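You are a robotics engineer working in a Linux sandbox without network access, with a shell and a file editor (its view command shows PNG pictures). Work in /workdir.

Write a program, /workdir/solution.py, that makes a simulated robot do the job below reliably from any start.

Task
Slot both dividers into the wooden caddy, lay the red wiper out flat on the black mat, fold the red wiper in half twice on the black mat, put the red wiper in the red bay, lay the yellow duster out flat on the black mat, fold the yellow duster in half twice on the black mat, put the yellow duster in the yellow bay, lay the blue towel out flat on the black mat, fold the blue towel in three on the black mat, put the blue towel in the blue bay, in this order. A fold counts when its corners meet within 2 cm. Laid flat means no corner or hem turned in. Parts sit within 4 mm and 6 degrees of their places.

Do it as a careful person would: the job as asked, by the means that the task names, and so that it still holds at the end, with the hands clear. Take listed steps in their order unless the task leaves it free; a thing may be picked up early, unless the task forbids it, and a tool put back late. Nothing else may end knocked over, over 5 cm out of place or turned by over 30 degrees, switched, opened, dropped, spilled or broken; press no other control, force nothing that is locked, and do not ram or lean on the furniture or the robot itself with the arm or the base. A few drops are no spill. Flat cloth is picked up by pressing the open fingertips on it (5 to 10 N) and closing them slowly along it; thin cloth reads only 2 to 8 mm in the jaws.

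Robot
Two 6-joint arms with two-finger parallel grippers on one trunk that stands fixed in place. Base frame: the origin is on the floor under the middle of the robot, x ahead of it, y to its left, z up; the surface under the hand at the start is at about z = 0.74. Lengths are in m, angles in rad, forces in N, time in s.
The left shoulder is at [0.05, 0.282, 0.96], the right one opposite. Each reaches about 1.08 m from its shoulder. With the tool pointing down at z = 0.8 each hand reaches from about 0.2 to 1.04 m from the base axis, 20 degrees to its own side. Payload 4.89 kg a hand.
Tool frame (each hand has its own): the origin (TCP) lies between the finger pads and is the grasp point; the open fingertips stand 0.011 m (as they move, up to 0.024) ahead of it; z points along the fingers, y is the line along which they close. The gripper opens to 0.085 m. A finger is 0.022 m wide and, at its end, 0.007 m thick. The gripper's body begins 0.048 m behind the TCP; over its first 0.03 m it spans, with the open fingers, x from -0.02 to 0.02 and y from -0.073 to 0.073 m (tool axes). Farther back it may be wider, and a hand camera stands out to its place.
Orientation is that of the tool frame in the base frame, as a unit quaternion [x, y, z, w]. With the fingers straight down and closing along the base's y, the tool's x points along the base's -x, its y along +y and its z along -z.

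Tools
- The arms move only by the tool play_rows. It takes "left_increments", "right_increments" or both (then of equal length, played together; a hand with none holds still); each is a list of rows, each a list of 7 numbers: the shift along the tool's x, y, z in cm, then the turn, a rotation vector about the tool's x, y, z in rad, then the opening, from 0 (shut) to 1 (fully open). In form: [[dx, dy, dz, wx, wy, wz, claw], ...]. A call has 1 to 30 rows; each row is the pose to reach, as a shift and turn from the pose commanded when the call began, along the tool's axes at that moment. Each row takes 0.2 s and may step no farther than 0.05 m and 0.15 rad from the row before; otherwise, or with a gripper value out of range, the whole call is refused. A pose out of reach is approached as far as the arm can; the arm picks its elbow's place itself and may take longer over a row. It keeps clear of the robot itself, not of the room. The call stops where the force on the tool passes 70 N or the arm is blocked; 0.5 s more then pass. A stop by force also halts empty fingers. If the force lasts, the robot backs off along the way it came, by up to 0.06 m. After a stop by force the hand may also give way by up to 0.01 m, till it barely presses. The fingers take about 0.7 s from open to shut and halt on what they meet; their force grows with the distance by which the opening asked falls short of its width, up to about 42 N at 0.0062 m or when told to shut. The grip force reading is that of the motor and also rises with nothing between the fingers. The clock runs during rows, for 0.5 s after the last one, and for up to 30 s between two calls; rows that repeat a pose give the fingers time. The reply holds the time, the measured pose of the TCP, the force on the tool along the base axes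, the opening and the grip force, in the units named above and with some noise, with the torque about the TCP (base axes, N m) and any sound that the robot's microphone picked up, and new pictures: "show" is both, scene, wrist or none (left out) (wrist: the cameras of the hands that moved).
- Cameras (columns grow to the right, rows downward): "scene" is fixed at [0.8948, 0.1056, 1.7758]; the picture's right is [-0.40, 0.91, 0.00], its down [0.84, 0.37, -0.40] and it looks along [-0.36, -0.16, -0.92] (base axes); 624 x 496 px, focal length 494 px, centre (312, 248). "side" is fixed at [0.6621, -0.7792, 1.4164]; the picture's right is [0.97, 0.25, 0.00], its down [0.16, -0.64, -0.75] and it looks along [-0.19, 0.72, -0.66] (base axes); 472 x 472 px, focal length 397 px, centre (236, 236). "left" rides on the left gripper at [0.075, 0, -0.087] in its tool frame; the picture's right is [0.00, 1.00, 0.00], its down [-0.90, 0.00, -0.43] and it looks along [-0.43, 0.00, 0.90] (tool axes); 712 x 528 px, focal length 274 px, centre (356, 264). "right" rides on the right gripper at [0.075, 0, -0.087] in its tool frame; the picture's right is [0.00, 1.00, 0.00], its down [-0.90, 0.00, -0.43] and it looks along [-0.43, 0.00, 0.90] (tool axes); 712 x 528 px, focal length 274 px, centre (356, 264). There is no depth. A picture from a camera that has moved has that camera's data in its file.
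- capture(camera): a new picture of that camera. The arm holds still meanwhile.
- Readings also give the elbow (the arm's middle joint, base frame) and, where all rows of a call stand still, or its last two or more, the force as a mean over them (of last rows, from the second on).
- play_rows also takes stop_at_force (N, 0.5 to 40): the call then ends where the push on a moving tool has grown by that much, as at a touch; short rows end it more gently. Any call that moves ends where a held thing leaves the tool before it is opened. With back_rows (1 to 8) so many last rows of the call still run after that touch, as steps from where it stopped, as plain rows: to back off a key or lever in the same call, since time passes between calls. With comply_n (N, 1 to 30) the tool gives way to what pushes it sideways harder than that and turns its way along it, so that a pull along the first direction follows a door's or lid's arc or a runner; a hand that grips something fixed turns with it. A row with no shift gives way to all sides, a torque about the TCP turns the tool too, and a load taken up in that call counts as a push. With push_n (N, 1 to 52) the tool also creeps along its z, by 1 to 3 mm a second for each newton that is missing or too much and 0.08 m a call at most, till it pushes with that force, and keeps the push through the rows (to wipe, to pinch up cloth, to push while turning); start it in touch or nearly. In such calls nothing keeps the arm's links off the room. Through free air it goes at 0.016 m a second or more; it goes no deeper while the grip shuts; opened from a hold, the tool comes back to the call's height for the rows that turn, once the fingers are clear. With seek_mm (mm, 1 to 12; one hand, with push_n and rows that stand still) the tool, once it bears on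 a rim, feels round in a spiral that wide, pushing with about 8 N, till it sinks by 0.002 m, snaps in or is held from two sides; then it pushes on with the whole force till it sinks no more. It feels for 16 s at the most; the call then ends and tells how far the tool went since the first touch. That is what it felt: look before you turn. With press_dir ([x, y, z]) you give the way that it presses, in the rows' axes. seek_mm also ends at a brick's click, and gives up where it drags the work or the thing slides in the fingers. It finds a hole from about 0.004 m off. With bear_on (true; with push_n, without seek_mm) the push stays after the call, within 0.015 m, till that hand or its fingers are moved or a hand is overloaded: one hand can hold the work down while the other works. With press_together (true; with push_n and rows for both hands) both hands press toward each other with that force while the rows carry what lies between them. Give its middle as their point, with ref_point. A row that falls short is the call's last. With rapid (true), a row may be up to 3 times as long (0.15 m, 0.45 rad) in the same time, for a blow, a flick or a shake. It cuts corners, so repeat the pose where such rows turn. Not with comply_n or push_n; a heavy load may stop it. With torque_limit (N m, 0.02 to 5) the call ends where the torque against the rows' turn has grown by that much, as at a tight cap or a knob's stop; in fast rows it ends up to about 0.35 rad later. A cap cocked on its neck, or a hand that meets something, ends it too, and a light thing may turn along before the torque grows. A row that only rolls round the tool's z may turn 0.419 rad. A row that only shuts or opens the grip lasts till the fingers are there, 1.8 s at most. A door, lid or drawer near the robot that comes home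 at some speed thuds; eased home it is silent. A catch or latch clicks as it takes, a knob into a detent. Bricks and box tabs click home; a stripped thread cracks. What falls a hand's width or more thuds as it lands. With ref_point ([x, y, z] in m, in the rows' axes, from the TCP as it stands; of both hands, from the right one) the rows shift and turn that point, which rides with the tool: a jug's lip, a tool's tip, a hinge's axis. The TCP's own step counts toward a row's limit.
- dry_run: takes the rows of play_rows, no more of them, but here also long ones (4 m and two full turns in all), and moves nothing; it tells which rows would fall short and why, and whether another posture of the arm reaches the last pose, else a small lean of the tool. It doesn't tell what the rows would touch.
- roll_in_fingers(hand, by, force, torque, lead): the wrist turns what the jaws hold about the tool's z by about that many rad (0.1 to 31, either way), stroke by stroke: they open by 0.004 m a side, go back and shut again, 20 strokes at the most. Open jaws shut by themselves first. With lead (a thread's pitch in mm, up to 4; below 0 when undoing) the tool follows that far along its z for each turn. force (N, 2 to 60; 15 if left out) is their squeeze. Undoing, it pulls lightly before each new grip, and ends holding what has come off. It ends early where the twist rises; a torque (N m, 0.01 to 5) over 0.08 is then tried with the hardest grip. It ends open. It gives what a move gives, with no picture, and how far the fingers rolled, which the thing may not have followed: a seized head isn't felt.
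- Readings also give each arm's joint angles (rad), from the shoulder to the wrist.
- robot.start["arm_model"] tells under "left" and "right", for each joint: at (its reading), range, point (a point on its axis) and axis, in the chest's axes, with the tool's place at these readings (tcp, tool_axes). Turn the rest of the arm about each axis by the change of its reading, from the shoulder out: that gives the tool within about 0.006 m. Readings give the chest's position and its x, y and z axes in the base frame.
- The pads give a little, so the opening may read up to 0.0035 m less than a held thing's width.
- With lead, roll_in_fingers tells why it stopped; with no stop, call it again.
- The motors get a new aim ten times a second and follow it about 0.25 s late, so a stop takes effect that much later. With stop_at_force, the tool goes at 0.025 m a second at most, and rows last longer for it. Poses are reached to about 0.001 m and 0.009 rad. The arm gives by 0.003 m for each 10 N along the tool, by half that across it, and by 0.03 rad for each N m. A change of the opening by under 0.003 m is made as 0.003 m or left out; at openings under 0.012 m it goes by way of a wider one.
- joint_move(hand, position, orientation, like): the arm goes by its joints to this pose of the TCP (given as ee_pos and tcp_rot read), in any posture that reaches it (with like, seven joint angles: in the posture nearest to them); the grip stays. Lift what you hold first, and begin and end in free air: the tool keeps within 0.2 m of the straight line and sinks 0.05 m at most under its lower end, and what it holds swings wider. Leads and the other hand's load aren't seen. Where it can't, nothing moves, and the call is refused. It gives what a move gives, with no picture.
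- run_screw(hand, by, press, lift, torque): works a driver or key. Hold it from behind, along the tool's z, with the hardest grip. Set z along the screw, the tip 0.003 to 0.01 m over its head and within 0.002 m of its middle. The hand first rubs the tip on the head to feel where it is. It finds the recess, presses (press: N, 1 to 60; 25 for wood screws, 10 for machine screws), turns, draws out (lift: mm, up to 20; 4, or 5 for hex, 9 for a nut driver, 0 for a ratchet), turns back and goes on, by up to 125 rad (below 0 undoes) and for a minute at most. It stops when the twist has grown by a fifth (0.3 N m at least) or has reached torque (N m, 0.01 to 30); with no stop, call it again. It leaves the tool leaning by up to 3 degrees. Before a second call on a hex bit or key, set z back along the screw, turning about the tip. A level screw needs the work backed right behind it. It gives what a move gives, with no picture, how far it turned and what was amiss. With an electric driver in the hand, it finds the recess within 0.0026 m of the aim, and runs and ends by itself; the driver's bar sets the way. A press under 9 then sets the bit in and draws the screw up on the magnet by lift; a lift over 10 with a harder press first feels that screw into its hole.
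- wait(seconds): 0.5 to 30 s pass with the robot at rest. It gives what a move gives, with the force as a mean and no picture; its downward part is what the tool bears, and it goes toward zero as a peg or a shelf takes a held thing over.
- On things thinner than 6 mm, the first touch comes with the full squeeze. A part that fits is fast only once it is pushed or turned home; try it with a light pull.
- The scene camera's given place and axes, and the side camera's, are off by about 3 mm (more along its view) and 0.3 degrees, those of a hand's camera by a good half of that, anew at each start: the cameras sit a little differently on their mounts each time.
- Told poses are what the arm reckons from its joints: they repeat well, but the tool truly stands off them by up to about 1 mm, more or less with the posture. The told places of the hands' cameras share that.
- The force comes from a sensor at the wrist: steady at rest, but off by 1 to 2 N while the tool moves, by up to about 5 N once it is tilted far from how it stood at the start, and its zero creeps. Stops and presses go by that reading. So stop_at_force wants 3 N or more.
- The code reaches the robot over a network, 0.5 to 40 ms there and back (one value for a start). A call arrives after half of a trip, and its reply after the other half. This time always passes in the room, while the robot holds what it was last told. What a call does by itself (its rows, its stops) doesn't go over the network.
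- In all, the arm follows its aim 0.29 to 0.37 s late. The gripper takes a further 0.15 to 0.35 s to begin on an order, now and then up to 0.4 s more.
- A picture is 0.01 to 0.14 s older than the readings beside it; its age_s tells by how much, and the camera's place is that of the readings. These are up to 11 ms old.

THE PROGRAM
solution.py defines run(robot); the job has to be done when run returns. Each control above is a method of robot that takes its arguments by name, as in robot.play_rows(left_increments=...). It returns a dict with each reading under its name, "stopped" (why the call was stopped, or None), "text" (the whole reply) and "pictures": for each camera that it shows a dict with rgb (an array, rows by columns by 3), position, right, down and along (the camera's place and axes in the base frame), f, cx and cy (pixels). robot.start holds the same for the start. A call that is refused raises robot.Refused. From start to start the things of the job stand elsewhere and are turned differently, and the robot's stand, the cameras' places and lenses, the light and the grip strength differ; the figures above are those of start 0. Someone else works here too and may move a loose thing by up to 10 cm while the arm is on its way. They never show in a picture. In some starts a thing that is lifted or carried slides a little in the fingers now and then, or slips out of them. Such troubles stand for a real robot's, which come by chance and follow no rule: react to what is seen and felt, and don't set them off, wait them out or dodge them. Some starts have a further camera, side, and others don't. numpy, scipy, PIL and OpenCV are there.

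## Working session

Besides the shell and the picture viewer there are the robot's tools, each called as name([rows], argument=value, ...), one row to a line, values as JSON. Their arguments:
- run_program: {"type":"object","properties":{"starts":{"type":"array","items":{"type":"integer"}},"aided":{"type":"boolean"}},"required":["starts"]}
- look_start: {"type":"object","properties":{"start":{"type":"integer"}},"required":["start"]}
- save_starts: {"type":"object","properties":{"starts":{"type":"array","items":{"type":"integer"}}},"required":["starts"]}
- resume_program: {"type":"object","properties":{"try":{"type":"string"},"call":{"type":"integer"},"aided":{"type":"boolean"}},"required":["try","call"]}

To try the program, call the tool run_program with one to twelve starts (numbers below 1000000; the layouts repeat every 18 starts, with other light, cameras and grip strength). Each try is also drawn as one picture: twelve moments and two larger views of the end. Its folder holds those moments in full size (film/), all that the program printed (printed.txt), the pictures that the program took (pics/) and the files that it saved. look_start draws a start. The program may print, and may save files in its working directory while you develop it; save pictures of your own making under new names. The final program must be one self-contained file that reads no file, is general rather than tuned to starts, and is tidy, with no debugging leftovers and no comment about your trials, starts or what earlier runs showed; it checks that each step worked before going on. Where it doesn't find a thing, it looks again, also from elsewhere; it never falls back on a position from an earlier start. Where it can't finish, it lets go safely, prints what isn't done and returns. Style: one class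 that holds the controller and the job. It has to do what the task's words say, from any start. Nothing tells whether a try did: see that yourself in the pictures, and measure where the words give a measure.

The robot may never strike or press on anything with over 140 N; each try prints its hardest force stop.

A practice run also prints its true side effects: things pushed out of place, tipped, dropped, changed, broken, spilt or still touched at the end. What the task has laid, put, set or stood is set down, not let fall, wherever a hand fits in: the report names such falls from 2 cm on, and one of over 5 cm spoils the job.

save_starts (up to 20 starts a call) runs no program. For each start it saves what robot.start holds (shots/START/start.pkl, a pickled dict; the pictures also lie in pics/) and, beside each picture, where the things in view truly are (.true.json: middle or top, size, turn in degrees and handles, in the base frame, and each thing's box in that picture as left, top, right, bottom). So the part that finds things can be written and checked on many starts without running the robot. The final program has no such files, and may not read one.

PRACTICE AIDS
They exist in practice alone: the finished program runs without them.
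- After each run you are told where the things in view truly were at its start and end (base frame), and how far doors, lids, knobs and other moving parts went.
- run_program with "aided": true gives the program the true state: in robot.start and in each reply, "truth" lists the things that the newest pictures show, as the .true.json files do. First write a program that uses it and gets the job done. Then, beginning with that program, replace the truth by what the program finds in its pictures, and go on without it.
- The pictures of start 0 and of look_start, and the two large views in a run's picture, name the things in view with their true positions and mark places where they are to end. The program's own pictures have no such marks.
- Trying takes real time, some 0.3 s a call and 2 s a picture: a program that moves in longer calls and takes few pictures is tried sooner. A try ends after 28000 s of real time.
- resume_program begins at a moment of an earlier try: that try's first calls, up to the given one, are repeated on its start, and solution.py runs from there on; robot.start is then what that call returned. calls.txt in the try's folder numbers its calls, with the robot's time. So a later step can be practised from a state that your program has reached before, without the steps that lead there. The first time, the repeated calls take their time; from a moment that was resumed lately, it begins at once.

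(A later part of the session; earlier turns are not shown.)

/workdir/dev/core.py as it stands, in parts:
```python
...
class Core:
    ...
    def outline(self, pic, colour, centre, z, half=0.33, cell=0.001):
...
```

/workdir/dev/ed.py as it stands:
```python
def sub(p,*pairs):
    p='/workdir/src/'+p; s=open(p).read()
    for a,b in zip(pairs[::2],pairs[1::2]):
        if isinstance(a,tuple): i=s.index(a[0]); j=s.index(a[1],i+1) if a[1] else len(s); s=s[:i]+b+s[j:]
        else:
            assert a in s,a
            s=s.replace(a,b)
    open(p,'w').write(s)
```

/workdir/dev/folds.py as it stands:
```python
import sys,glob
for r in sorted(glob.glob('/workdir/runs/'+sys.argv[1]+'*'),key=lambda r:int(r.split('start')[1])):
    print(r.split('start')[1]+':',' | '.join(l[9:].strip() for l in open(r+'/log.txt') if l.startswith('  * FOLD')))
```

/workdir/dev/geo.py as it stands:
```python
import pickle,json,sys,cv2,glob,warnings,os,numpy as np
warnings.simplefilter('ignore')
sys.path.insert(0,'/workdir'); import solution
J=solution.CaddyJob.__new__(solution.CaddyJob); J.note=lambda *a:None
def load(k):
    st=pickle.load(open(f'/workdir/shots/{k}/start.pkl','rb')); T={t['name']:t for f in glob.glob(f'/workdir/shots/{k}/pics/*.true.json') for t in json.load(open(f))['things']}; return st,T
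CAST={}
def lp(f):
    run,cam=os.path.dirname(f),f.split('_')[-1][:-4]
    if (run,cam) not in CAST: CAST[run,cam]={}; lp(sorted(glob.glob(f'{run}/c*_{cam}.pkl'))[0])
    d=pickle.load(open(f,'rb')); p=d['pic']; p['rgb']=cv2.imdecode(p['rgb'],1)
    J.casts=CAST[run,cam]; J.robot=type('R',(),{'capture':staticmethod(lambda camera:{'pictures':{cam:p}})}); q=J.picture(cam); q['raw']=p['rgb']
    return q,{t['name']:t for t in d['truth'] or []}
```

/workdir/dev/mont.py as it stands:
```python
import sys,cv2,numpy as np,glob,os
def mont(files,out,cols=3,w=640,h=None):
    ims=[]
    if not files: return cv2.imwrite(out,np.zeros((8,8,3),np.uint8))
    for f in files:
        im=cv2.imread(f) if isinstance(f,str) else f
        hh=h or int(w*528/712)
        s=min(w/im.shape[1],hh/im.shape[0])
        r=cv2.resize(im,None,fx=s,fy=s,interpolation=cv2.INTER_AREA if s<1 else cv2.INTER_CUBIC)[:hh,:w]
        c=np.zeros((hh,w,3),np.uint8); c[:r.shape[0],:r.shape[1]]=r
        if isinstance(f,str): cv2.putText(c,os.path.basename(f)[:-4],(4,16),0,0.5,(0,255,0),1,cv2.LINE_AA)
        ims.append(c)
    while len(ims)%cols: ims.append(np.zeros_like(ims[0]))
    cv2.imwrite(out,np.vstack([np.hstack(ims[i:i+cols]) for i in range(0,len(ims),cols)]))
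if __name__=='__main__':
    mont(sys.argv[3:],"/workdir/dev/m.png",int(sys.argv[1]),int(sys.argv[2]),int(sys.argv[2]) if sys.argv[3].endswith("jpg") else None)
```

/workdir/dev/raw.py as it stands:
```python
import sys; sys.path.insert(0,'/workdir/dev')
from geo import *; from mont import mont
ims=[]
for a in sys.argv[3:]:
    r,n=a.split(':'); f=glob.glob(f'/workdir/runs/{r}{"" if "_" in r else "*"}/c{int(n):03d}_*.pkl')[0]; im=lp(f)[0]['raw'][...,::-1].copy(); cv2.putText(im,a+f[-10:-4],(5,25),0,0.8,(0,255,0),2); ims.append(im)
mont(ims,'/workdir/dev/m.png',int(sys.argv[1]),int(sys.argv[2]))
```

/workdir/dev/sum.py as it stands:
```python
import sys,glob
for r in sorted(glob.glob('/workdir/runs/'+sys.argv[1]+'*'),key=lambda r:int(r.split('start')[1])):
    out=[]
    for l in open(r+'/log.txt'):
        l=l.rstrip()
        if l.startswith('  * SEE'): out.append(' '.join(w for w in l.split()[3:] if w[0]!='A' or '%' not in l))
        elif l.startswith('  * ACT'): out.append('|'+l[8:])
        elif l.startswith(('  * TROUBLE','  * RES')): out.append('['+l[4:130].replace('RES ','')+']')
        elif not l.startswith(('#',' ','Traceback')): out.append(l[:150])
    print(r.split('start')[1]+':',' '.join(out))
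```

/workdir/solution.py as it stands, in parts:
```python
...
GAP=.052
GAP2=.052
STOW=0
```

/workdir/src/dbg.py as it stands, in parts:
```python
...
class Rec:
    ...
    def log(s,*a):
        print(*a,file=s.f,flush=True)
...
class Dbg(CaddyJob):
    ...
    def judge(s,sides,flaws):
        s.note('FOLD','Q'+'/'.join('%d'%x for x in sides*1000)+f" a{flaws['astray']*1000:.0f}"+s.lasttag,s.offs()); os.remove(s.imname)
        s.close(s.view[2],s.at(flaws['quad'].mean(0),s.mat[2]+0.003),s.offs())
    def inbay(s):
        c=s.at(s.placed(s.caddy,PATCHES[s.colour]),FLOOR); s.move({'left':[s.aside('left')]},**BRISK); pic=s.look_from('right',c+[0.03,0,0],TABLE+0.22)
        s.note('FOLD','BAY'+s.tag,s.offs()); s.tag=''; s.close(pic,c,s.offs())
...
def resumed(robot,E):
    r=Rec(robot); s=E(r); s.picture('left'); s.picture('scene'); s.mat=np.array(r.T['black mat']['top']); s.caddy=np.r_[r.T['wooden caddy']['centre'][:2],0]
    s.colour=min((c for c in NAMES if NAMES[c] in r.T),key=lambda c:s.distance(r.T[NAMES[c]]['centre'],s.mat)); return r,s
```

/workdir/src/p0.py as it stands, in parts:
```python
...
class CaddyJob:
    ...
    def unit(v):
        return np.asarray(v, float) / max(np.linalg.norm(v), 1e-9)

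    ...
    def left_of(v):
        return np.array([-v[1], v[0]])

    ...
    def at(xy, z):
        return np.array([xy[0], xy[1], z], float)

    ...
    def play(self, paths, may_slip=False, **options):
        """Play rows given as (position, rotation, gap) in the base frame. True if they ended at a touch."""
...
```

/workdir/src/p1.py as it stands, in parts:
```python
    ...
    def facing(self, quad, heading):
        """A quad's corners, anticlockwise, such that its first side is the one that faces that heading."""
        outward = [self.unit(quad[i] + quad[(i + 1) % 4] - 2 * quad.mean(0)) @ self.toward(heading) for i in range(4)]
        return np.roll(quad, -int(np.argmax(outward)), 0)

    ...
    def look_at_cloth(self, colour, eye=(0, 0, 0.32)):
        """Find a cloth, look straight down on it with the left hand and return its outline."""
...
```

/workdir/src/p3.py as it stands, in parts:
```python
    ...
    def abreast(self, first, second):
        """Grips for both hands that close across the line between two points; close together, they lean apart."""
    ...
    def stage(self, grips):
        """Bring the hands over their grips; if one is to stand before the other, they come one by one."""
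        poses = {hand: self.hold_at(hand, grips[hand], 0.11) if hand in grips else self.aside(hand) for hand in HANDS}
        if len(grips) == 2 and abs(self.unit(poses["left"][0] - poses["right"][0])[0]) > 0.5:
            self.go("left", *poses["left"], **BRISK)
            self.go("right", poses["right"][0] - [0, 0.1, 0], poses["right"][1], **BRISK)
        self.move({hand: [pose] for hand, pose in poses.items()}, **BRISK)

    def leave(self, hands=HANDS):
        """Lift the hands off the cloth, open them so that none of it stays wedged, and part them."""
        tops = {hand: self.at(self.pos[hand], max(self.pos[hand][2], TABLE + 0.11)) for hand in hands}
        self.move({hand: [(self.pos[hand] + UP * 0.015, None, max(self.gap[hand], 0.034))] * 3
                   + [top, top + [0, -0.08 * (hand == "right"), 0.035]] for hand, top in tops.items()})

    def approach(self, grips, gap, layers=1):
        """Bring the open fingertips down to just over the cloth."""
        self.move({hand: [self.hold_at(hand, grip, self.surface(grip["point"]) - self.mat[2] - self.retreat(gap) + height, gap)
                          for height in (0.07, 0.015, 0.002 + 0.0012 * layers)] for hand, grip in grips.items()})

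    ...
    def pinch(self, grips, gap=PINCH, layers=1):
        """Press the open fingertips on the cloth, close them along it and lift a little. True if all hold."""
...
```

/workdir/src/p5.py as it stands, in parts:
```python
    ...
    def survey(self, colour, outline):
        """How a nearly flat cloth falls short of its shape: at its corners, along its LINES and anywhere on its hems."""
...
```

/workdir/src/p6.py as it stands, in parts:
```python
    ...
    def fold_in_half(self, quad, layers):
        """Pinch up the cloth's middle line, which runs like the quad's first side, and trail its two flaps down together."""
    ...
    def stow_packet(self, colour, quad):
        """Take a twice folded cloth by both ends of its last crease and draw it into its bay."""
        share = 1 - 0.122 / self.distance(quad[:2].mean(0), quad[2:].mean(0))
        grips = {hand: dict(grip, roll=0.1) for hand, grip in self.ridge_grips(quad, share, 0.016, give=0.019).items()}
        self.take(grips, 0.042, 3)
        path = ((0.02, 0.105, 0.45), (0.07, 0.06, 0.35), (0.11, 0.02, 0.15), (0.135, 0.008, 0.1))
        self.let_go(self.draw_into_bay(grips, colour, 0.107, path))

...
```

```bash
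cd /workdir; cat src/p6.py src/p8.py src/dbg.py src/e77.py src/x79.py; cat src/build.py dev/v.sh dev/last.sh
```

```text
    # ------------------------------------------------------------------ folding

    def ridge_grips(self, quad, share, inset, give=0.0):
        """Grips for both hands on the line that lies a share of the way in from a quad's first side."""
        first, second = (quad[i] + share * (quad[3 - i] - quad[i]) for i in (0, 1))
        line = self.unit(second - first)
        out = -self.left_of(line)
        return {hand: dict(grip, out=out, give=-out * give)
                for hand, grip in self.abreast(first + line * inset, second - line * inset).items()}

    def take(self, grips, gap, layers=1):
        self.stage(grips)
        if not self.pinch(grips, gap, layers):
            self.put_back(grips)
            raise RuntimeError("a pinch came up empty")

    def lay_flap(self, grips, point, way, height=0.006):
        """Set a pinched ridge down with its flap pointing ahead, and draw it flat."""
        path = ((-0.005, 0.04, -0.55), (0.008, 0.023, -0.55), (0, height, -0.45), (0, height, 0))
        grips = self.trail(grips, point, way, path, step=0.015)
        self.spy('down')  #D
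        self.release(grips, 0.07)

    def set_crease(self, quad, insets):
        """Pat a quad's first side flat, at pairs of places that lie these distances in from its ends."""
        line = self.unit(quad[1] - quad[0])
        first, second = quad[:2] + self.left_of(line) * 0.006
        for near, far in insets:
            grips = self.abreast(first + line * near, second - line * far)
            self.stage(grips)
            self.press(grips, 8)
            self.rise()
        self.leave()

    def fold_in_half(self, quad, layers):
        """Pinch up the cloth's middle line, which runs like the quad's first side, and trail its two flaps down together."""
        grips = self.ridge_grips(quad, 0.5, 0.014)
        self.take(grips, 0.056, layers)
        if layers == 1:
            turn, start = self.wrap(np.pi / 2 - self.heading(grips["left"]["point"] - grips["right"]["point"])), self.middle(grips)
            grips = self.carry({hand: dict(grip, out=AHEAD) for hand, grip in grips.items()},
                               [(start - AHEAD * 0.03, turn, 0.06, -0.2), (self.mat[:2] - AHEAD * 0.1, turn, 0.1, -0.2),
                                (self.mat[:2] - AHEAD * 0.13, turn, 0.14, 0)])
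            self.tauten(0.02)
        else:
            grips = self.lift(grips, self.mat[:2] - AHEAD * 0.13, 0.14)
        self.spy('air')  #D
        roll = 0.7 - 0.2 * layers
        path = ((-0.13, 0.12, roll), (-0.06, 0.092, roll), (-0.01, 0.07, roll), (0.04, 0.035, 0.35), (0.07, 0.008, 0.3), (0.1, 0.005, 0.3))
        self.let_go(self.trail(grips, self.mat[:2], AHEAD, path))

    def fold_in_three(self, quad):
        """Pinch up the line a third of the way in from a quad's first side and lay it on the opposite side."""
        grips = self.ridge_grips(quad, 1 / 3, 0.025)
        self.take(grips, 0.054)
        start, end = self.middle(grips), quad[2:].mean(0)
        way, reach = self.unit(end - start), self.distance(start, end) / 2 - 0.014
        path = [(reach * (1 - np.cos(angle)), 0.008 + 0.06 * np.sin(angle), 0.1 * angle) for angle in np.linspace(0, np.pi, 9)[2:]]
        self.let_go(self.trail(grips, start, way, path, step=0.02))

    def let_go(self, grips):
        """Open toward the pinched crease, so that it falls forward and the layers behind it stay put."""
        self.spy('down')  #D
        routes = {}
        for hand, grip in grips.items():
            opened = self.pos[hand] + self.at(grip["out"] * 0.008, 0.003)
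            routes[hand] = [(None, None, 0.024), opened, opened, opened, opened + self.at(grip["out"] * 0.02, 0.07)]
        self.move(routes, step=0.025)
        self.leave(grips)

    def folded(self, colour, size):
        """The quad of a folded cloth, its first side facing ahead, if it has this size and clean edges."""
        outline = self.look_at_cloth(colour, (0.11, 0, 0.19))
        flaws = self.survey(colour, outline)
        sides = np.linalg.norm(flaws["quad"] - np.roll(flaws["quad"], -1, 0), axis=1)
        self.judge(sides, flaws)  #D
        if np.abs(sides - np.tile(size, 2)).max() > 0.022 or flaws["astray"] > 0.02:
            raise RuntimeError(f"the corners of the {colour} cloth do not meet")
        return flaws["quad"]

    # ------------------------------------------------------------------ stowing

    def draw_into_bay(self, grips, colour, length, path):
        """Lift a cloth that hangs this long and trail it over the near wall of its bay, from which the path is reckoned."""
        x, y, size, _ = PATCHES[colour]
        wall, way = self.placed(self.caddy, (x - size / 2 - 0.01, y)), self.toward(self.caddy[2])
        out = grips["right"]["out"]
        start, turn = self.middle(grips), self.wrap(self.heading(way) - self.heading(out))
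        self.carry(grips, [(start - out * length * back, 0, length * up + over)
                           for back, up, over in ((0.1, 0.5, 0), (0.7, 1, 0), (0.8, 1, 0.065))], step=0.03)
        grips = self.carry(grips, [(wall - way * 0.02, turn, length + over, 0.45) for over in (0.065, 0.025)], beat=SWING)
        self.spy('air')  #D
        return self.trail(grips, wall, way, path)

    def stow_packet(self, colour, quad):
        """Take a twice folded cloth by both ends of its last crease and draw it into its bay."""
        share = 1 - 0.122 / self.distance(quad[:2].mean(0), quad[2:].mean(0))
        grips = {hand: dict(grip, roll=0.1) for hand, grip in self.ridge_grips(quad, share, 0.016, give=0.019).items()}
        self.take(grips, 0.042, 3)
        path = ((0.02, 0.105, 0.45), (0.07, 0.06, 0.35), (0.11, 0.02, 0.15), (0.135, 0.008, 0.1))
        self.let_go(self.draw_into_bay(grips, colour, 0.107, path))

    def stow_strip(self, colour, quad):
        """Take a cloth that is folded in three by one end and draw it along its bay."""
        quad = quad if self.distance(*quad[:2]) < self.distance(*quad[1:3]) else self.facing(quad, -np.pi / 2)
        end, out = quad[:2].mean(0), self.unit(quad[:2].mean(0) - quad.mean(0))
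        length = 2 * self.distance(end, quad.mean(0))
        grips = {"right": dict(point=end - out * length / 6, out=out, yaw=self.heading(out) + np.pi / 2, pitch=0.0, give=-out * 0.014)}
        self.take(grips, 0.058, 3)
        drop = 0.75 * length
        grips = self.draw_into_bay(grips, colour, drop, ((0.04, drop - 0.01, 0.2), (0.15, 0.1, 0), (0.24, 0.05, -0.2)))
        way = self.toward(self.caddy[2])
        self.lay_flap(grips, self.middle(grips) + way * 0.02, way, 0.01)

    # ------------------------------------------------------------------ the job

    def put_away(self, colour):
        """Lay a cloth out flat, fold it and put it in its bay."""
        outline = self.lay_flat(colour)
        self.note('RES', 'flat', int(self.robot.clock))  #D
        side = CLOTHS[colour][0]
        if colour == "blue":
            quad = max((self.facing(self.fit_quad(outline), heading) for heading in (np.pi, -np.pi / 2)),
                       key=lambda quad: self.distance(*quad[:2]) + self.distance(*quad[2:]))
            heading = self.heading(quad[0] - quad[3])
            size = (CLOTHS[colour][1], side / 3)[::1 if np.cos(heading) < -0.7 else -1]
            self.fold_in_three(quad)
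            self.set_crease(self.facing(self.folded(colour, size), heading), [(0.02, 0.02)])
            self.stow_strip(colour, self.folded(colour, size))
        else:
            self.fold_in_half(self.facing(self.fit_quad(outline), 0), 1)
            self.set_crease(self.folded(colour, (side, side / 2)), [(0.02, 0.088), (0.088, 0.02)])
            self.fold_in_half(self.facing(self.folded(colour, (side, side / 2)), np.pi / 2), 2)
            self.stow_packet(colour, self.folded(colour, (side / 2, side / 2)))

import os, pickle, time, traceback
NAMES={'red':'red wiper','yellow':'yellow duster','blue':'blue towel'}
class TimeUp(BaseException): pass
class Rec:
    cap=1e9
    def __init__(s, r):
        s.r=r; s.start=r.start; s.Refused=r.Refused; s.f=open('log.txt','w'); s.n=0; s.T={}; s.take(r.start); s.clock=r.start.get('clock',0)
    def take(s,rep):
        for x in rep.get('truth') or []: s.T[x['name']]=x
    def log(s,*a):
        print(*a,file=s.f,flush=True)
    def __getattr__(s,name):
        def call(**kw):
            if s.clock>s.cap: raise TimeUp
            try: rep=getattr(s.r,name)(**kw)
            except Exception as e:
                s.log('REFUSED',name,e); raise
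            s.n+=1; s.take(rep); s.clock=rep.get('clock',s.clock)
            o={k:v for k,v in kw.items() if 'incre' not in k}
            line=f"#{s.n} {s.clock:.1f} {name if name!='play_rows' else ''}{o if o else ''}"
            for h in ('left','right'):
                if (h+'_increments' in kw or name=='wait' or kw.get('hand')==h) and h+'_ee_pos' in rep:
                    line+=f" | {h[0].upper()} {rep[h+'_ee_pos']} F{rep[h+'_wrist_force']} o{rep[h+'_opening']*1000:.1f}".replace(', ',',')
            if rep.get('stopped'): line+=' STOP '+str(rep['stopped'])[:110]
            extra=[l for l in rep.get('text','').split('\n') if not l.startswith(('clock','left_','right_','chest','left joints','right joints','stopped in','stops so far'))]
            if extra and name!='capture': line+=' TXT '+' / '.join(extra)[:300]
            s.log(line)
            for c,p in (rep.get('pictures') or {}).items():
                q=dict(p); q['rgb']=cv2.imencode('.png',p['rgb'])[1]
                pickle.dump({'pic':q,'truth':rep.get('truth')},open(f'c{s.n:03d}_{c}.pkl','wb'))
            return rep
        return call
class Dbg(CaddyJob):
    tag=''
    def note(s,*a):
        s.robot.log('  *',*[np.round(x,4).tolist() if isinstance(x,(np.ndarray,float)) else x for x in a])
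    def px(s,p): return tuple(int(round(x)) for x in ((np.array(p[:2])-s.view[1])*1000)[::-1])
    def draw(s,c,colour):
        im=np.ascontiguousarray(s.view[0][...,::-1]*255).clip(0,255).astype(np.uint8); t=s.robot.T.get(NAMES[colour]); s.lasttag=tag=s.tag; s.tag=''; s.colour=colour
        if c is not None:
            for p in c[::3]: cv2.circle(im,s.px(p),0,(255,255,255))
            for k in s.corners(c):
                if k['doubt']<4: cv2.putText(im,f"{k['doubt']:.1f}",s.px(k['point']-s.unit(sum(k['sides']))*0.02-[0,0.015]),0,0.6,(0,255,0),2,cv2.LINE_AA)
            tag+=f' A{s.area(c)*1e4:.0f}'
        if t:
            for i,p in enumerate(t['own_corners']):
                cv2.circle(im,s.px(p),3,(255,255,0),-1); cv2.putText(im,str(i),s.px(p),0,0.6,(255,255,0),2,cv2.LINE_AA)
            tag+=f" {t['lies_open']*100:.0f}%"
            s.note('truth',colour,t['lies_open'],t['top_z'],t['own_corners'])
        s.note('SEE',colour,tag)
        cv2.putText(im,f"{s.robot.n}{tag}",(5,40),0,0.65,(0,255,255),2,cv2.LINE_AA)
        s.im=im; s.imname=f'v{s.robot.n:03d}.jpg'; cv2.imwrite(s.imname,im)
    def mark(s,text,grips):
        for g in grips:
            for w in(1,-1):
                f=g['point']+w*0.024*g['out']; n=s.left_of(g['out'])*0.011; cv2.line(s.im,s.px(f-n),s.px(f+n),(255,0,255),4)
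        cv2.putText(s.im,text,(115,540),0,1.2,(255,0,255),3); cv2.imwrite(s.imname,s.im); s.note('ACT',text)
    def hung(s,view,pic,colour,top,across,found):
        s.colour=colour
        im=np.ascontiguousarray(view.transpose(1,0,2)[::-1,::-1,::-1]*255).clip(0,255).astype(np.uint8); P=lambda q:(int(round(210-q[0]*1000)),int(round(-q[1]*1000)))
        for c in found[:1]:
            for q in c[::4]: cv2.circle(im,P(q),0,(0,0,0))
        t=s.robot.T.get(NAMES[colour]); u=s.unit((top-pic['position'])[:2])
        for i,p in enumerate(t['own_corners'] if t else []):
            d=np.array(p)-pic['position']; q=pic['position']+d*((top-pic['position'])[:2]@u)/(d[:2]@u)-top
            c=(255,255,0) if (np.array(p)-top)[:2]@u<0 else (255,0,255); cv2.circle(im,P((q@across,q[2])),2,c,-1); cv2.putText(im,str(i),P((q@across,q[2])),0,0.5,c,1,cv2.LINE_AA)
        if t: s.note('HANG',top,s.yaw(s.rot['left']),s.yaw(s.rot['right']),t['own_corners'])
        if s.tag: s.note('SEE',colour,s.tag)
        im=im[90:400,105:315].copy(); cv2.putText(im,f'{s.robot.n}{s.tag}',(2,14),0,0.5,(0,255,0),1,cv2.LINE_AA); s.tag=''
        s.imname=f'h{s.robot.n:03d}.jpg'; cv2.imwrite(s.imname,im)
    def aimed(s,hand,p,target):
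        if 'seen' in target:
            f,q=target['seen']; im=cv2.imread(f); cv2.circle(im,(int(105-q[0]*1000),int(-90-q[1]*1000)),10,(0,200,0),2); cv2.imwrite(f,im)
        s.note('ACT',('Sh' if 'seen' in target else 'Lo')+f"{np.linalg.norm(target['point'])*1000:.0f}")
        return
        pic=s.picture(hand); T=np.array(s.robot.T[NAMES[s.colour]]['own_corners']); i=np.linalg.norm(T-p,axis=1).argmin()
        s.note('RES',i,np.round(s.spin(-s.yaw(s.rot[hand])).apply(T[i]-p)*1000).astype(int))
        im=pic['rgb'][...,::-1].copy(); cv2.circle(im,tuple(s.project(pic,p).astype(int).tolist()),6,(0,255,0),2)
        for q in T: cv2.circle(im,tuple(np.clip(s.project(pic,q),-99,999).astype(int).tolist()),3,(255,255,0),-1)
        cv2.imwrite(f'h{s.robot.n:03d}.jpg',im[::-1,::-1][60:460,206:506])
    way=np.array([1.,0])
    def offs(s):
        if not s.robot.T: return ''
        t=s.robot.T[NAMES[s.colour]]; T=np.array(t['own_corners']); D=np.linalg.norm(T[:,None]-T[None],axis=2)*1000; air=t['top_z']>0.84
        Q=np.c_[-T[:,2] if air else T[:,:2]@-s.way,T[:,:2]@s.left_of(-s.way)]*1000; f=lambda v:'%d,%d'%tuple(np.round(v))
        if s.colour=='blue' or D.max()<150: txt=' '.join(f(q-Q.mean(0)) for q in Q)+('' if s.colour=='blue' or air else f' ={D.max():.0f}')
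        else: txt=' '.join(f'{i}{j}:'+f(Q[i]-Q[j]) for i,j in (((0,1),(3,2)) if D[0,1]<D[0,3] else ((0,3),(1,2))))
        return txt+('' if air else f" h{(t['top_z']-0.744)*1000:.0f}")
    def spy(s,tag,way=None):
        if way is not None: s.way=way
        if not s.robot.T: return
        for cam in ('left','right','scene'):
            s.robot.T.pop(NAMES[s.colour],0); s.picture(cam)
            if NAMES[s.colour] in s.robot.T: return s.note('FOLD',tag,s.offs())
    def hem(s,ends):
        t=s.robot.T.get(NAMES[s.colour]); e=''
        if t: T=np.array(t['own_corners']); T=T[np.argsort(T[:,2])[:2]]; e=f'/{s.distance(*T)*1000:.0f} e{s.distance(T.mean(0),np.mean(ends,0))*1000:.0f}'
        s.note('FOLD',f'hem a{(np.mean(ends,0)-s.mat[:2])[0]*1000:.0f} s{s.distance(*ends)*1000:.0f}{e}')
    def close(s,pic,c,txt):
        im=np.ascontiguousarray(s.top_view(pic,c,0.165,0.0005)[...,::-1]*255).clip(0,255).astype(np.uint8)
        for p in s.robot.T[NAMES[s.colour]]['own_corners'] if s.robot.T else []:
            cv2.circle(im,tuple(int(x) for x in ((p[:2]-c[:2]+0.165)*2000)[::-1]),3,(255,255,0),-1)
        cv2.putText(im,txt,(5,650),0,1,(0,255,255),2,cv2.LINE_AA); cv2.imwrite(f'f{s.robot.n:03d}.jpg',im)
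    def judge(s,sides,flaws):
        s.note('FOLD','Q'+'/'.join('%d'%x for x in sides*1000)+f" a{flaws['astray']*1000:.0f}"+s.lasttag,s.offs()); os.remove(s.imname)
        s.close(s.view[2],s.at(flaws['quad'].mean(0),s.mat[2]+0.003),s.offs())
    def inbay(s):
        c=s.at(s.placed(s.caddy,PATCHES[s.colour]),FLOOR); s.move({'left':[s.aside('left')]},**BRISK); pic=s.look_from('right',c+[0.03,0,0],TABLE+0.22)
        s.note('FOLD','BAY'+s.tag,s.offs()); s.tag=''; s.close(pic,c,s.offs())
    def held(s,tag):
        txt=tag+' F%.0f'%s.force('right')[2]
        if s.robot.T:
            s.picture('right'); pos=s.measured('right')[0]; t=min((s.robot.T[n+' divider'] for n in SLOTS if n+' divider' in s.robot.T),key=lambda t:s.distance(t['centre'],pos))
            txt+=' '+','.join('%.0f'%x for x in (t['centre']-pos)*1000)+f" t{t['tilt']} z{(t['foot_top_z'][0]-0.7)*1000:.0f}"
        s.note('RES',txt)
STARTS=[[0.5426, 0.2492, 1.0047], [0.5435, 0.1382, 1.0821], [0.6012, 0.3192, 1.0434], [0.5409, 0.1473, 1.0404], [0.5166, 0.2174, 1.0913], [0.6286, 0.2641, 1.0818], [0.6659, 0.305, 1.0062], [0.5519, 0.0977, 1.0902], [0.6188, 0.2939, 1.0737], [0.5923, 0.3202, 1.0646], [0.6824, 0.3433, 1.0726], [0.5719, 0.2745, 1.0612], [0.5277, 0.1916, 1.0394], [0.5976, 0.3557, 0.9914], [0.5326, 0.1744, 1.0662], [0.5139, 0.2244, 1.0403], [0.658, 0.2508, 1.086], [0.598, 0.4542, 1.0277]]
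def startno(robot): return int(np.argmin(np.linalg.norm(np.array(STARTS)-robot.start['left_ee_pos'],axis=1)))
def resumed(robot,E):
    r=Rec(robot); s=E(r); s.picture('left'); s.picture('scene'); s.mat=np.array(r.T['black mat']['top']); s.caddy=np.r_[r.T['wooden caddy']['centre'][:2],0]
    s.colour=min((c for c in NAMES if NAMES[c] in r.T),key=lambda c:s.distance(r.T[NAMES[c]]['centre'],s.mat)); return r,s
class E(Dbg):
    def lay_flat(s,colour):
        o=Dbg.lay_flat(s,colour); s.robot.cap=min(max(s.robot.cap,s.robot.clock+150),CAP+130); return o
def run(robot):
    k=startno(robot); r=Rec(robot); s=E(r); r.cap=CAP
    try:
        s.find_mat(); s.find_caddy()
        for name in SLOTS if DIV(k) else ():
            try: s.gauge_caddy(); s.note('RES',s.slot_divider(name),int(r.clock))
            except RuntimeError as e: s.note('TROUBLE',e); s.go('right',gap=0.03); s.rise(height=0.2); break
        for colour in ORDER(k):
            s.colour=colour
            while True:
                try: s.put_away(colour); s.inbay(); s.note('RES','stowed',int(r.clock)); break
                except RuntimeError as e: s.set_down(e)
    except TimeUp: pass
    except Exception: r.log(traceback.format_exc())
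class E(Dbg):
    def take(s,grips,gap,layers=1):
        if layers!=2: return Dbg.take(s,grips,gap,layers)
        s.stage(grips)
        s.pinch({'left':grips['left']},GAP,2)
        s.picture('right')
        s.pinch({'right':grips['right']},GAP2,2)
def run(robot):
    r,s=resumed(robot,E); c=s.colour; side=.255
    try:
        s.fold_in_half(s.facing(s.folded(c,(side,side/2)),np.pi/2),2)
        q=s.folded(c,(side/2,side/2))
        if STOW: s.stow_packet(c,q); s.inbay()
    except Exception: r.log(traceback.format_exc())
import sys,glob
parts=''.join(open(f).read() for f in sorted(glob.glob('/workdir/src/p[0-8].py')))
if len(sys.argv)>1:
    out=parts+open('/workdir/src/dbg.py').read()+''.join(open('/workdir/src/'+f).read() for f in sys.argv[1].split('+'))
else:
    out=''.join(l for l in (parts+open('/workdir/src/p9.py').read()).splitlines(True) if not l.rstrip().endswith('#D'))
compile(out,'solution.py','exec')
open(sys.argv[2] if len(sys.argv)>2 else '/workdir/solution.py','w').write(out)
cd /workdir; python3 src/build.py $1; shift; for a in "$@"; do echo "$a" >> solution.py; done
cd /workdir; date +%T; R=$(ls runs | grep '^[0-9]' | cut -c1-3 | sort -u | tail -$1); for n in $R; do echo $n $(python3 dev/folds.py $n | sed "s/.*${5:-^^}//") $(python3 dev/sum.py $n | grep -o '[A-Za-z]*Error.*'); done
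python3 - "$2" "$3" "${4:-0}" $R <<'P'
import sys,glob
sys.path.insert(0,'/workdir/dev')
from mont import mont
mont([f for n in sys.argv[4:] for f in sorted(glob.glob(f'/workdir/runs/{n}*/f[0-9]*.jpg'))[int(sys.argv[3]):]],'/workdir/dev/m.png',int(sys.argv[1]),int(sys.argv[2]),int(sys.argv[2]))
P
```

```bash
cd /workdir; python3 dev/raw.py 1 700 079:11; cat runs/079*/log.txt | cut -c1-260
```

```text
#1 123.3 capture{'camera': 'left'}
#2 123.3 capture{'camera': 'scene'}
#3 124.7 {'rapid': True} | L [0.5723,0.0249,0.93] F[-0.6,0.2,0.0] o84.8 | R [0.4925,-0.3551,1.014] F[-0.1,0.2,-0.1] o85.1
#4 124.7 capture{'camera': 'left'}
  * truth yellow 0.5 0.753 [[0.46, -0.105, 0.746], [0.462, -0.102, 0.745], [0.459, 0.149, 0.746], [0.459, 0.15, 0.747]]
  * SEE yellow  A325 50%
  * FOLD Q256/128/252/126 a3 01:2,3 32:0,-1 h9
#5 128.0 {'rapid': True} | L [0.5791,0.0203,0.8796] F[-0.3,-0.2,0.8] o84.8
#6 129.8 {'rapid': True} | R [0.4661,-0.079,0.879] F[0.7,0.1,0.0] o85.1
#7 130.9 {'rapid': True} | L [0.5792,0.0205,0.8794] F[-0.3,-0.3,0.5] o84.8 | R [0.4665,0.0205,0.8782] F[0.7,0.2,0.7] o85.1
#8 132.3  | L [0.5794,0.0202,0.7701] F[0.0,-0.3,1.0] o52.0
#9 136.5 {'push_n': 6} | L [0.5794,0.0205,0.772] F[0.2,-0.3,4.8] o10.1
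#10 137.4  | L [0.579,0.0206,0.7894] F[-0.2,-0.6,0.4] o10.1
#11 137.4 capture{'camera': 'right'}
#12 138.9  | R [0.4662,0.0196,0.7695] F[0.9,0.6,0.4] o52.4
#13 145.6 {'push_n': 6} | R [0.4672,0.0204,0.7704] F[-0.3,0.5,6.7] o6.8
#14 147.1  | R [0.467,0.0192,0.7879] F[0.9,0.2,-0.1] o2.9
#15 150.2  | L [0.3311,0.0811,0.9097] F[1.6,0.5,-0.3] o10.1 | R [0.3329,-0.03,0.9108] F[0.3,0.4,0.4] o2.9
#16 150.2 capture{'camera': 'left'}
  * FOLD air -4,-2 6,-11 6,4 -9,9
#17 154.3  | L [0.5688,0.0806,0.7759] F[0.5,-0.6,1.0] o10.1 | R [0.5694,-0.0307,0.7766] F[-0.7,0.1,2.6] o2.9
#18 154.3 capture{'camera': 'left'}
  * FOLD down -6,-2 6,-13 6,5 -6,9 =25 h29
#19 157.1  | L [0.5961,0.0804,0.849] F[0.7,-0.5,0.3] o23.9 | R [0.5974,-0.0302,0.8487] F[-0.8,0.5,0.3] o23.9
#20 159.1  | L [0.5962,0.0804,0.885] F[0.7,-0.3,-0.1] o34.0 | R [0.5975,-0.1101,0.8853] F[-0.4,-0.1,0.0] o34.0
#21 161.6 {'rapid': True} | L [0.5718,0.0251,0.9305] F[-0.4,0.1,-0.5] o85.1 | R [0.4922,-0.3535,1.0154] F[-0.2,0.5,-0.2] o85.1
#22 161.6 capture{'camera': 'left'}
  * truth yellow 0.28 0.759 [[0.468, -0.042, 0.745], [0.457, -0.032, 0.745], [0.455, -0.05, 0.748], [0.467, -0.053, 0.746]]
  * SEE yellow  o10.1 o2.9 A176 28%
  * FOLD Q127/133/138/134 a10 o10.1 o2.9 -6,-2 5,-12 7,6 -5,9 =23 h15
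```

View /workdir/dev/m.png

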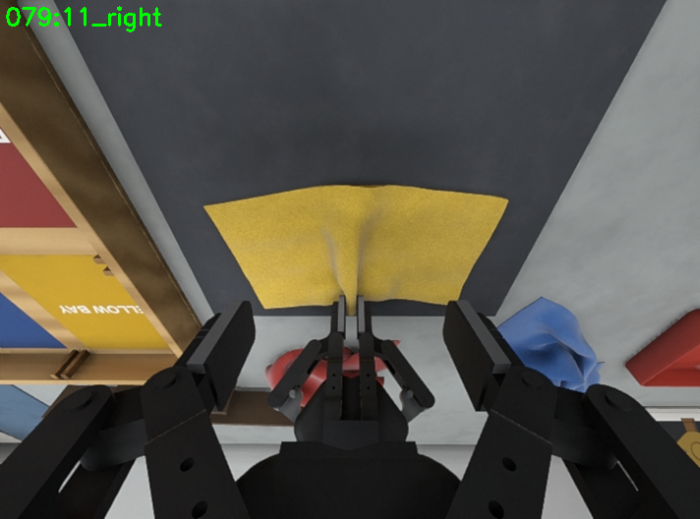

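```bash
cd /workdir
cat > src/x80.py <<'E'
class E(Dbg):
    def take(s,grips,gap,layers=1):
        if layers!=2 or not SEQ: return Dbg.take(s,grips,gap,layers)
        s.stage(grips)
        s.pinch({'left':grips['left']},GAP,2)
        s.pinch({'right':grips['right']},GAP2,2)
    def jog(s,outline,axis,size):
        across=s.left_of(axis); a=outline@axis; b=outline@across
        mid=axis*(a.min()+a.max())/2+across*(b.min()+b.max())/2
        half=np.ptp(a)/2+0.011+0.007
        grips=s.abreast(mid+axis*half,mid-axis*half); s.stage(grips)
        s.approach(grips,0.08,0)
        travel=half-0.011-size/2
        shifts=[0]*4+list(np.linspace(0,travel,6)[1:])+[travel]*2+[travel-0.004,travel-0.008,travel-0.008]
        s.play({h:[(s.pos[h]-s.at(g['out']*d,0),s.rot[h],0.08) for d in shifts] for h,g in grips.items()},push_n=2.5)
        s.leave()
    def folded(s,colour,size):
        s.outline=o=s.look_at_cloth(colour,(0.11,0,0.19)); f=s.survey(colour,o)
        s.judge(np.linalg.norm(f['quad']-np.roll(f['quad'],-1,0),axis=1),f); return f['quad']
def run(robot):
    r,s=resumed(robot,E); c=s.colour; side=.255
    try:
        s.fold_in_half(s.facing(s.folded(c,(side,side/2)),np.pi/2),2)
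        q=s.folded(c,0); u=s.unit(q[1]-q[0])
        s.jog(s.outline,u,0.126); q=s.folded(c,0); u=s.unit(q[1]-q[0])
        s.jog(s.outline,s.left_of(u),0.126); q=s.folded(c,0)
        if STOW: s.stow_packet(c,q); s.inbay()
    except Exception: r.log(traceback.format_exc())
E
sh dev/v.sh x80.py GAP=.052 GAP2=.052 STOW=0 SEQ=1
```

```text
(no output)
```

resume_program(try="078_start1", call=72, aided=true)

```text
start 1: the program ran to its end; ended at 189 s after 35 calls; force stops 0; side effects: none; picture: runs/080_start1/film.png
truly, at the start (base frame, m): long divider middle [0.806, -0.235, 0.772], turned -95.0 degrees; short divider middle [0.766, -0.232, 0.772], turned -95.0 degrees; red wiper middle [0.73, -0.007, 0.757], its own corners [[0.682, 0.086, 0.741], [0.691, -0.011, 0.741], [0.792, -0.046, 0.741], [0.757, 0.059, 0.741]], 25% lying open; black mat top [0.462, 0.025, 0.744], turned -90.0 degrees; red bay top [0.422, -0.255, 0.746], turned -90.0 degrees; yellow duster middle [0.959, 0.036, 0.754], its own corners [[0.949, 0.148, 0.745], [0.959, 0.052, 0.741], [0.945, -0.09, 0.741], [1.03, 0.049, 0.741]], 26% lying open; yellow bay top [0.612, -0.255, 0.746], turned -90.0 degrees; blue towel middle [0.72, 0.284, 0.754], its own corners [[0.732, 0.382, 0.741], [0.773, 0.289, 0.741], [0.73, 0.195, 0.741], [0.595, 0.231, 0.741]], 33% lying open; blue bay top [0.517, -0.41, 0.746], turned -90.0 degrees; wooden caddy middle [0.517, -0.325, 0.762], turned -90.0 degrees; divider rest middle [0.786, -0.234, 0.752], turned -95.0 degrees
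truly, at the end (base frame, m): long divider middle [0.806, -0.235, 0.772], turned -94.0 degrees; short divider middle [0.766, -0.232, 0.772], turned -95.0 degrees; red wiper middle [0.73, -0.007, 0.757], its own corners [[0.682, 0.086, 0.741], [0.691, -0.011, 0.741], [0.792, -0.046, 0.741], [0.757, 0.059, 0.741]], 25% lying open; black mat top [0.462, 0.025, 0.744], turned -90.0 degrees; red bay top [0.422, -0.255, 0.746], turned -90.0 degrees; yellow duster middle [0.516, 0.019, 0.747], its own corners [[0.468, -0.043, 0.745], [0.455, -0.03, 0.745], [0.454, -0.048, 0.749], [0.463, -0.051, 0.747]], 27% lying open; yellow bay top [0.612, -0.255, 0.746], turned -90.0 degrees; blue towel middle [0.72, 0.284, 0.754], its own corners [[0.732, 0.382, 0.741], [0.773, 0.289, 0.741], [0.73, 0.195, 0.741], [0.595, 0.231, 0.741]], 33% lying open; blue bay top [0.517, -0.41, 0.746], turned -90.0 degrees; wooden caddy middle [0.517, -0.325, 0.762], turned -90.0 degrees; divider rest middle [0.786, -0.234, 0.752], turned -95.0 degrees; short stitching lock middle [0.672, -0.64, 0.748], turned -96.0 degrees
```

```bash
cd /workdir; sh dev/last.sh 1 4 420; tail -32 runs/080*/log.txt | cut -c1-230
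```

```text
11:55:25
080 1: Q256/129/252/126 a3 01:2,3 32:0,-1 h9 | air -4,-1 8,-12 8,4 -11,10 | down -8,-1 6,-14 8,5 -6,10 =27 h29 | Q127/134/136/132 a9 o10.1 o2.9 -8,0 6,-14 7,6 -4,8 =24 h16 | Q128/133/134/133 a8 -8,0 6,-14 6,6 -4,8 =24 h16 | Q128/131/135/133 a8 -8,0 5,-13 6,5 -3,8 =23 h15
#15 150.1 capture{'camera': 'left'}
  * FOLD air -4,-1 8,-12 8,4 -11,10
#16 154.2  | L [0.5685,0.0805,0.776] F[0.8,0.0,0.6] o10.1 | R [0.5697,-0.0313,0.7756] F[-1.1,0.7,0.9] o2.9
#17 154.2 capture{'camera': 'left'}
  * FOLD down -8,-1 6,-14 8,5 -6,10 =27 h29
#18 156.7  | L [0.5964,0.0809,0.8488] F[1.1,0.2,-0.3] o23.9 | R [0.5977,-0.0307,0.848] F[-0.9,0.6,-0.3] o23.9
#19 158.6  | L [0.5962,0.0805,0.8844] F[0.8,-0.6,0.1] o34.0 | R [0.598,-0.1105,0.8849] F[-0.5,0.3,-0.1] o34.0
#20 161.1 {'rapid': True} | L [0.572,0.0247,0.9301] F[-0.1,0.7,-0.2] o85.1 | R [0.4926,-0.3539,1.0147] F[-0.1,0.5,0.1] o85.1
#21 161.1 capture{'camera': 'left'}
  * truth yellow 0.28 0.76 [[0.468, -0.042, 0.745], [0.454, -0.029, 0.745], [0.453, -0.048, 0.748], [0.464, -0.051, 0.746]]
  * SEE yellow  o10.1 o2.9 A175 28%
  * FOLD Q127/134/136/132 a9 o10.1 o2.9 -8,0 6,-14 7,6 -4,8 =24 h16
#22 163.1 {'rapid': True} | L [0.5043,0.1049,0.8781] F[0.4,-0.1,0.3] o85.1 | R [0.5203,-0.0673,0.8782] F[0.0,0.4,-0.1] o85.1
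#23 164.8  | L [0.504,0.1042,0.7584] F[0.4,0.2,0.5] o80.5 | R [0.5201,-0.0677,0.7584] F[-0.1,0.5,0.6] o80.5
#24 168.3 {'push_n': 2.5} | L [0.5045,0.0993,0.7573] F[0.0,-1.5,2.5] o80.8 | R [0.5192,-0.0629,0.7559] F[0.2,1.9,2.2] o80.8
#25 170.5  | L [0.5045,0.1,0.8842] F[0.0,0.3,-0.5] o80.5 | R [0.5191,-0.143,0.8853] F[0.8,0.4,-0.2] o80.5
#26 172.8 {'rapid': True} | L [0.5719,0.025,0.9301] F[-0.8,0.7,-0.2] o85.1 | R [0.4927,-0.3538,1.015] F[0.3,0.3,-0.1] o85.1
#27 172.8 capture{'camera': 'left'}
  * truth yellow 0.27 0.76 [[0.468, -0.043, 0.745], [0.454, -0.03, 0.745], [0.453, -0.049, 0.748], [0.463, -0.052, 0.746]]
  * SEE yellow  A174 27%
  * FOLD Q128/133/134/133 a8 -8,0 6,-14 6,6 -4,8 =24 h16
#28 175.8 {'rapid': True} | L [0.5996,0.0247,0.8783] F[-0.3,0.1,0.4] o85.1
#29 177.5 {'rapid': True} | R [0.428,-0.0919,0.8772] F[0.3,0.5,-0.3] o85.1
#30 178.6 {'rapid': True} | L [0.5994,0.0246,0.8781] F[-0.1,0.0,0.3] o85.1 | R [0.4283,0.0086,0.8773] F[0.3,0.3,0.1] o85.1
#31 180.3  | L [0.5994,0.0244,0.7589] F[0.0,0.1,0.8] o80.5 | R [0.4283,0.0079,0.758] F[0.3,0.4,-0.2] o80.5
#32 183.7 {'push_n': 2.5} | L [0.594,0.0239,0.7574] F[-2.7,-0.2,3.6] o80.8 | R [0.4329,0.0082,0.7559] F[1.8,0.4,2.3] o80.8
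#33 185.8  | L [0.5949,0.0246,0.884] F[-0.5,0.3,-0.2] o80.5 | R [0.4326,-0.0711,0.8851] F[-0.3,0.2,-0.1] o80.5
#34 189.1 {'rapid': True} | L [0.5726,0.0247,0.9302] F[-0.1,0.0,-0.3] o85.1 | R [0.4917,-0.3546,1.0146] F[0.0,0.5,-0.5] o85.1
#35 189.1 capture{'camera': 'left'}
  * truth yellow 0.27 0.759 [[0.468, -0.043, 0.745], [0.455, -0.03, 0.745], [0.454, -0.048, 0.749], [0.463, -0.051, 0.747]]
  * SEE yellow  A173 27%
  * FOLD Q128/131/135/133 a8 -8,0 5,-13 6,5 -3,8 =23 h15
```

View /workdir/dev/m.png

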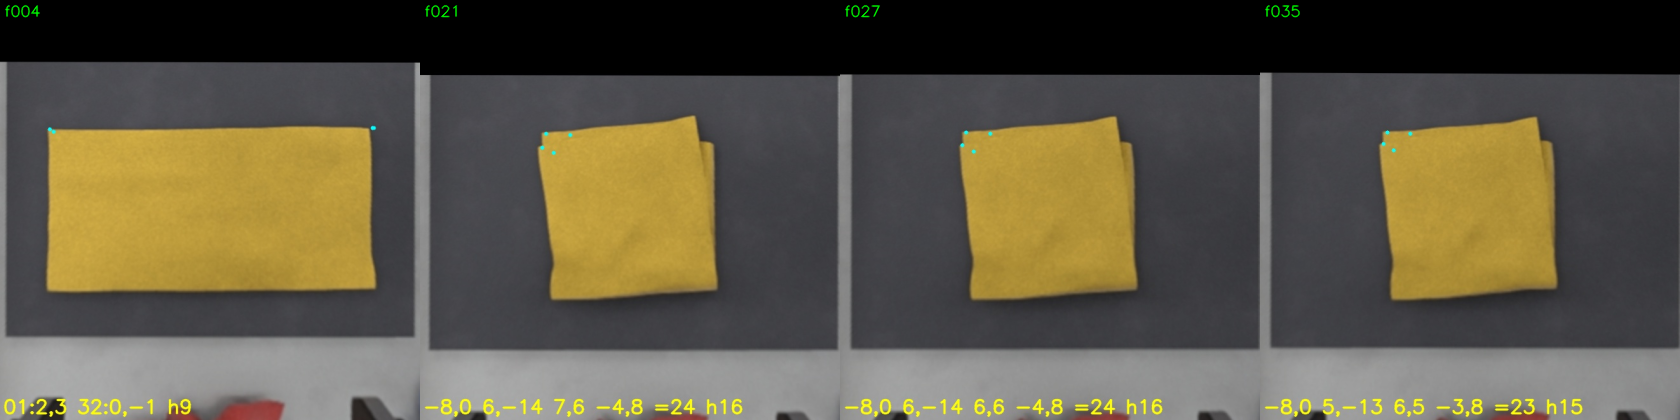

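```bash
cd /workdir; python3 - <<'E'
import sys; sys.path.insert(0,'dev')
from ed import sub
sub('src/x80.py',"        s.jog(s.outline,u,0.126); q=s.folded(c,0); u=s.unit(q[1]-q[0])\n        s.jog(s.outline,s.left_of(u),0.126); q=s.folded(c,0)\n",
"        if JOG:\n            s.jog(s.outline,u,JOG); q=s.folded(c,0); u=s.unit(q[1]-q[0])\n            s.jog(s.outline,s.left_of(u),JOG); q=s.folded(c,0)\n")
E
sh dev/v.sh x80.py GAP=.040 GAP2=.052 STOW=0 SEQ=1 JOG=.112
```

```text
Traceback (most recent call last):
  File "<stdin>", line 3, in <module>
  File "/workdir/dev/ed.py", line 2, in sub
    p='/workdir/src/'+p; s=open(p).read()
                           ~~~~^^^
FileNotFoundError: [Errno 2] No such file or directory: '/workdir/src/src/x80.py'
```

resume_program(try="078_start1", call=72, aided=true)

```text
start 1: the program ran to its end; ended at 192 s after 35 calls; force stops 0; side effects: none; picture: runs/081_start1/film.png
truly, at the start (base frame, m): long divider middle [0.806, -0.235, 0.772], turned -95.0 degrees; short divider middle [0.766, -0.232, 0.772], turned -95.0 degrees; red wiper middle [0.73, -0.007, 0.757], its own corners [[0.682, 0.086, 0.741], [0.691, -0.011, 0.741], [0.792, -0.046, 0.741], [0.757, 0.059, 0.741]], 25% lying open; black mat top [0.462, 0.025, 0.744], turned -90.0 degrees; red bay top [0.422, -0.255, 0.746], turned -90.0 degrees; yellow duster middle [0.959, 0.036, 0.754], its own corners [[0.949, 0.148, 0.745], [0.959, 0.052, 0.741], [0.945, -0.09, 0.741], [1.03, 0.049, 0.741]], 26% lying open; yellow bay top [0.612, -0.255, 0.746], turned -90.0 degrees; blue towel middle [0.72, 0.284, 0.754], its own corners [[0.732, 0.382, 0.741], [0.773, 0.289, 0.741], [0.73, 0.195, 0.741], [0.595, 0.231, 0.741]], 33%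 lying open; blue bay top [0.517, -0.41, 0.746], turned -90.0 degrees; wooden caddy middle [0.517, -0.325, 0.762], turned -90.0 degrees; divider rest middle [0.786, -0.234, 0.752], turned -95.0 degrees
truly, at the end (base frame, m): long divider middle [0.806, -0.235, 0.772], turned -94.0 degrees; short divider middle [0.766, -0.232, 0.772], turned -95.0 degrees; red wiper middle [0.73, -0.007, 0.757], its own corners [[0.682, 0.086, 0.741], [0.691, -0.011, 0.741], [0.792, -0.046, 0.741], [0.757, 0.059, 0.741]], 25% lying open; black mat top [0.462, 0.025, 0.744], turned -90.0 degrees; red bay top [0.422, -0.255, 0.746], turned -90.0 degrees; yellow duster middle [0.521, 0.016, 0.748], its own corners [[0.485, -0.059, 0.745], [0.47, -0.046, 0.745], [0.466, -0.054, 0.748], [0.47, -0.054, 0.748]], 26% lying open; yellow bay top [0.612, -0.255, 0.746], turned -90.0 degrees; blue towel middle [0.72, 0.284, 0.754], its own corners [[0.732, 0.382, 0.741], [0.773, 0.289, 0.741], [0.73, 0.195, 0.741], [0.595, 0.231, 0.741]], 33% lying open; blue bay top [0.517, -0.41, 0.746], turned -90.0 degrees; wooden caddy middle [0.517, -0.325, 0.762], turned -90.0 degrees; divider rest middle [0.786, -0.234, 0.752], turned -95.0 degrees; short stitching lock middle [0.672, -0.64, 0.748], turned -96.0 degrees
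```

```bash
cd /workdir; sh dev/v.sh x80.py GAP=.040 GAP2=.040 STOW=0 SEQ=1 JOG=0
```

```text
(no output)
```

resume_program(try="078_start1", call=72, aided=true)

```text
start 1: the program ran to its end; ended at 192 s after 35 calls; force stops 0; side effects: none; picture: runs/082_start1/film.png
truly, at the start (base frame, m): long divider middle [0.806, -0.235, 0.772], turned -95.0 degrees; short divider middle [0.766, -0.232, 0.772], turned -95.0 degrees; red wiper middle [0.73, -0.007, 0.757], its own corners [[0.682, 0.086, 0.741], [0.691, -0.011, 0.741], [0.792, -0.046, 0.741], [0.757, 0.059, 0.741]], 25% lying open; black mat top [0.462, 0.025, 0.744], turned -90.0 degrees; red bay top [0.422, -0.255, 0.746], turned -90.0 degrees; yellow duster middle [0.959, 0.036, 0.754], its own corners [[0.949, 0.148, 0.745], [0.959, 0.052, 0.741], [0.945, -0.09, 0.741], [1.03, 0.049, 0.741]], 26% lying open; yellow bay top [0.612, -0.255, 0.746], turned -90.0 degrees; blue towel middle [0.72, 0.284, 0.754], its own corners [[0.732, 0.382, 0.741], [0.773, 0.289, 0.741], [0.73, 0.195, 0.741], [0.595, 0.231, 0.741]], 33% lying open; blue bay top [0.517, -0.41, 0.746], turned -90.0 degrees; wooden caddy middle [0.517, -0.325, 0.762], turned -90.0 degrees; divider rest middle [0.786, -0.234, 0.752], turned -95.0 degrees
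truly, at the end (base frame, m): long divider middle [0.806, -0.235, 0.772], turned -94.0 degrees; short divider middle [0.766, -0.232, 0.772], turned -95.0 degrees; red wiper middle [0.73, -0.007, 0.757], its own corners [[0.682, 0.086, 0.741], [0.691, -0.011, 0.741], [0.792, -0.046, 0.741], [0.757, 0.059, 0.741]], 25% lying open; black mat top [0.462, 0.025, 0.744], turned -90.0 degrees; red bay top [0.422, -0.255, 0.746], turned -90.0 degrees; yellow duster middle [0.505, 0.022, 0.749], its own corners [[0.477, -0.06, 0.745], [0.428, -0.016, 0.745], [0.423, -0.021, 0.75], [0.463, -0.046, 0.745]], 29% lying open; yellow bay top [0.612, -0.255, 0.746], turned -90.0 degrees; blue towel middle [0.72, 0.284, 0.754], its own corners [[0.732, 0.382, 0.741], [0.773, 0.289, 0.741], [0.73, 0.195, 0.741], [0.595, 0.231, 0.741]], 33% lying open; blue bay top [0.517, -0.41, 0.746], turned -90.0 degrees; wooden caddy middle [0.517, -0.325, 0.762], turned -90.0 degrees; divider rest middle [0.786, -0.234, 0.752], turned -95.0 degrees; short stitching lock middle [0.672, -0.64, 0.748], turned -96.0 degrees
```

```bash
cd /workdir; sh dev/last.sh 2 4 420 1
```

```text
12:00:46
081 1: Q256/129/252/126 a3 01:2,3 32:0,-1 h9 | air -5,4 5,-7 4,1 -4,1 | down -13,5 3,-8 8,1 3,1 =21 h34 | Q129/130/131/133 a4 o3.2 o3.2 -13,6 2,-7 8,1 3,1 =22 h22 | Q129/130/130/132 a4 -12,6 2,-8 8,1 2,1 =21 h21 | Q129/129/130/132 a4 -12,6 3,-7 7,1 3,1 =20 h20
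082 1: Q256/129/252/126 a3 01:2,3 32:0,-1 h9 | air -20,13 18,-12 18,-10 -16,9 | down -29,26 20,-20 25,-16 -15,11 =69 h27 | Q130/134/137/160 a26 o2.9 o2.3 -29,26 19,-20 24,-16 -15,10 =67 h27 | Q130/134/136/161 a25 -29,26 19,-20 24,-16 -15,10 =67 h28 | Q131/133/135/161 a26 -29,24 20,-20 25,-15 -15,10 =67 h28
```

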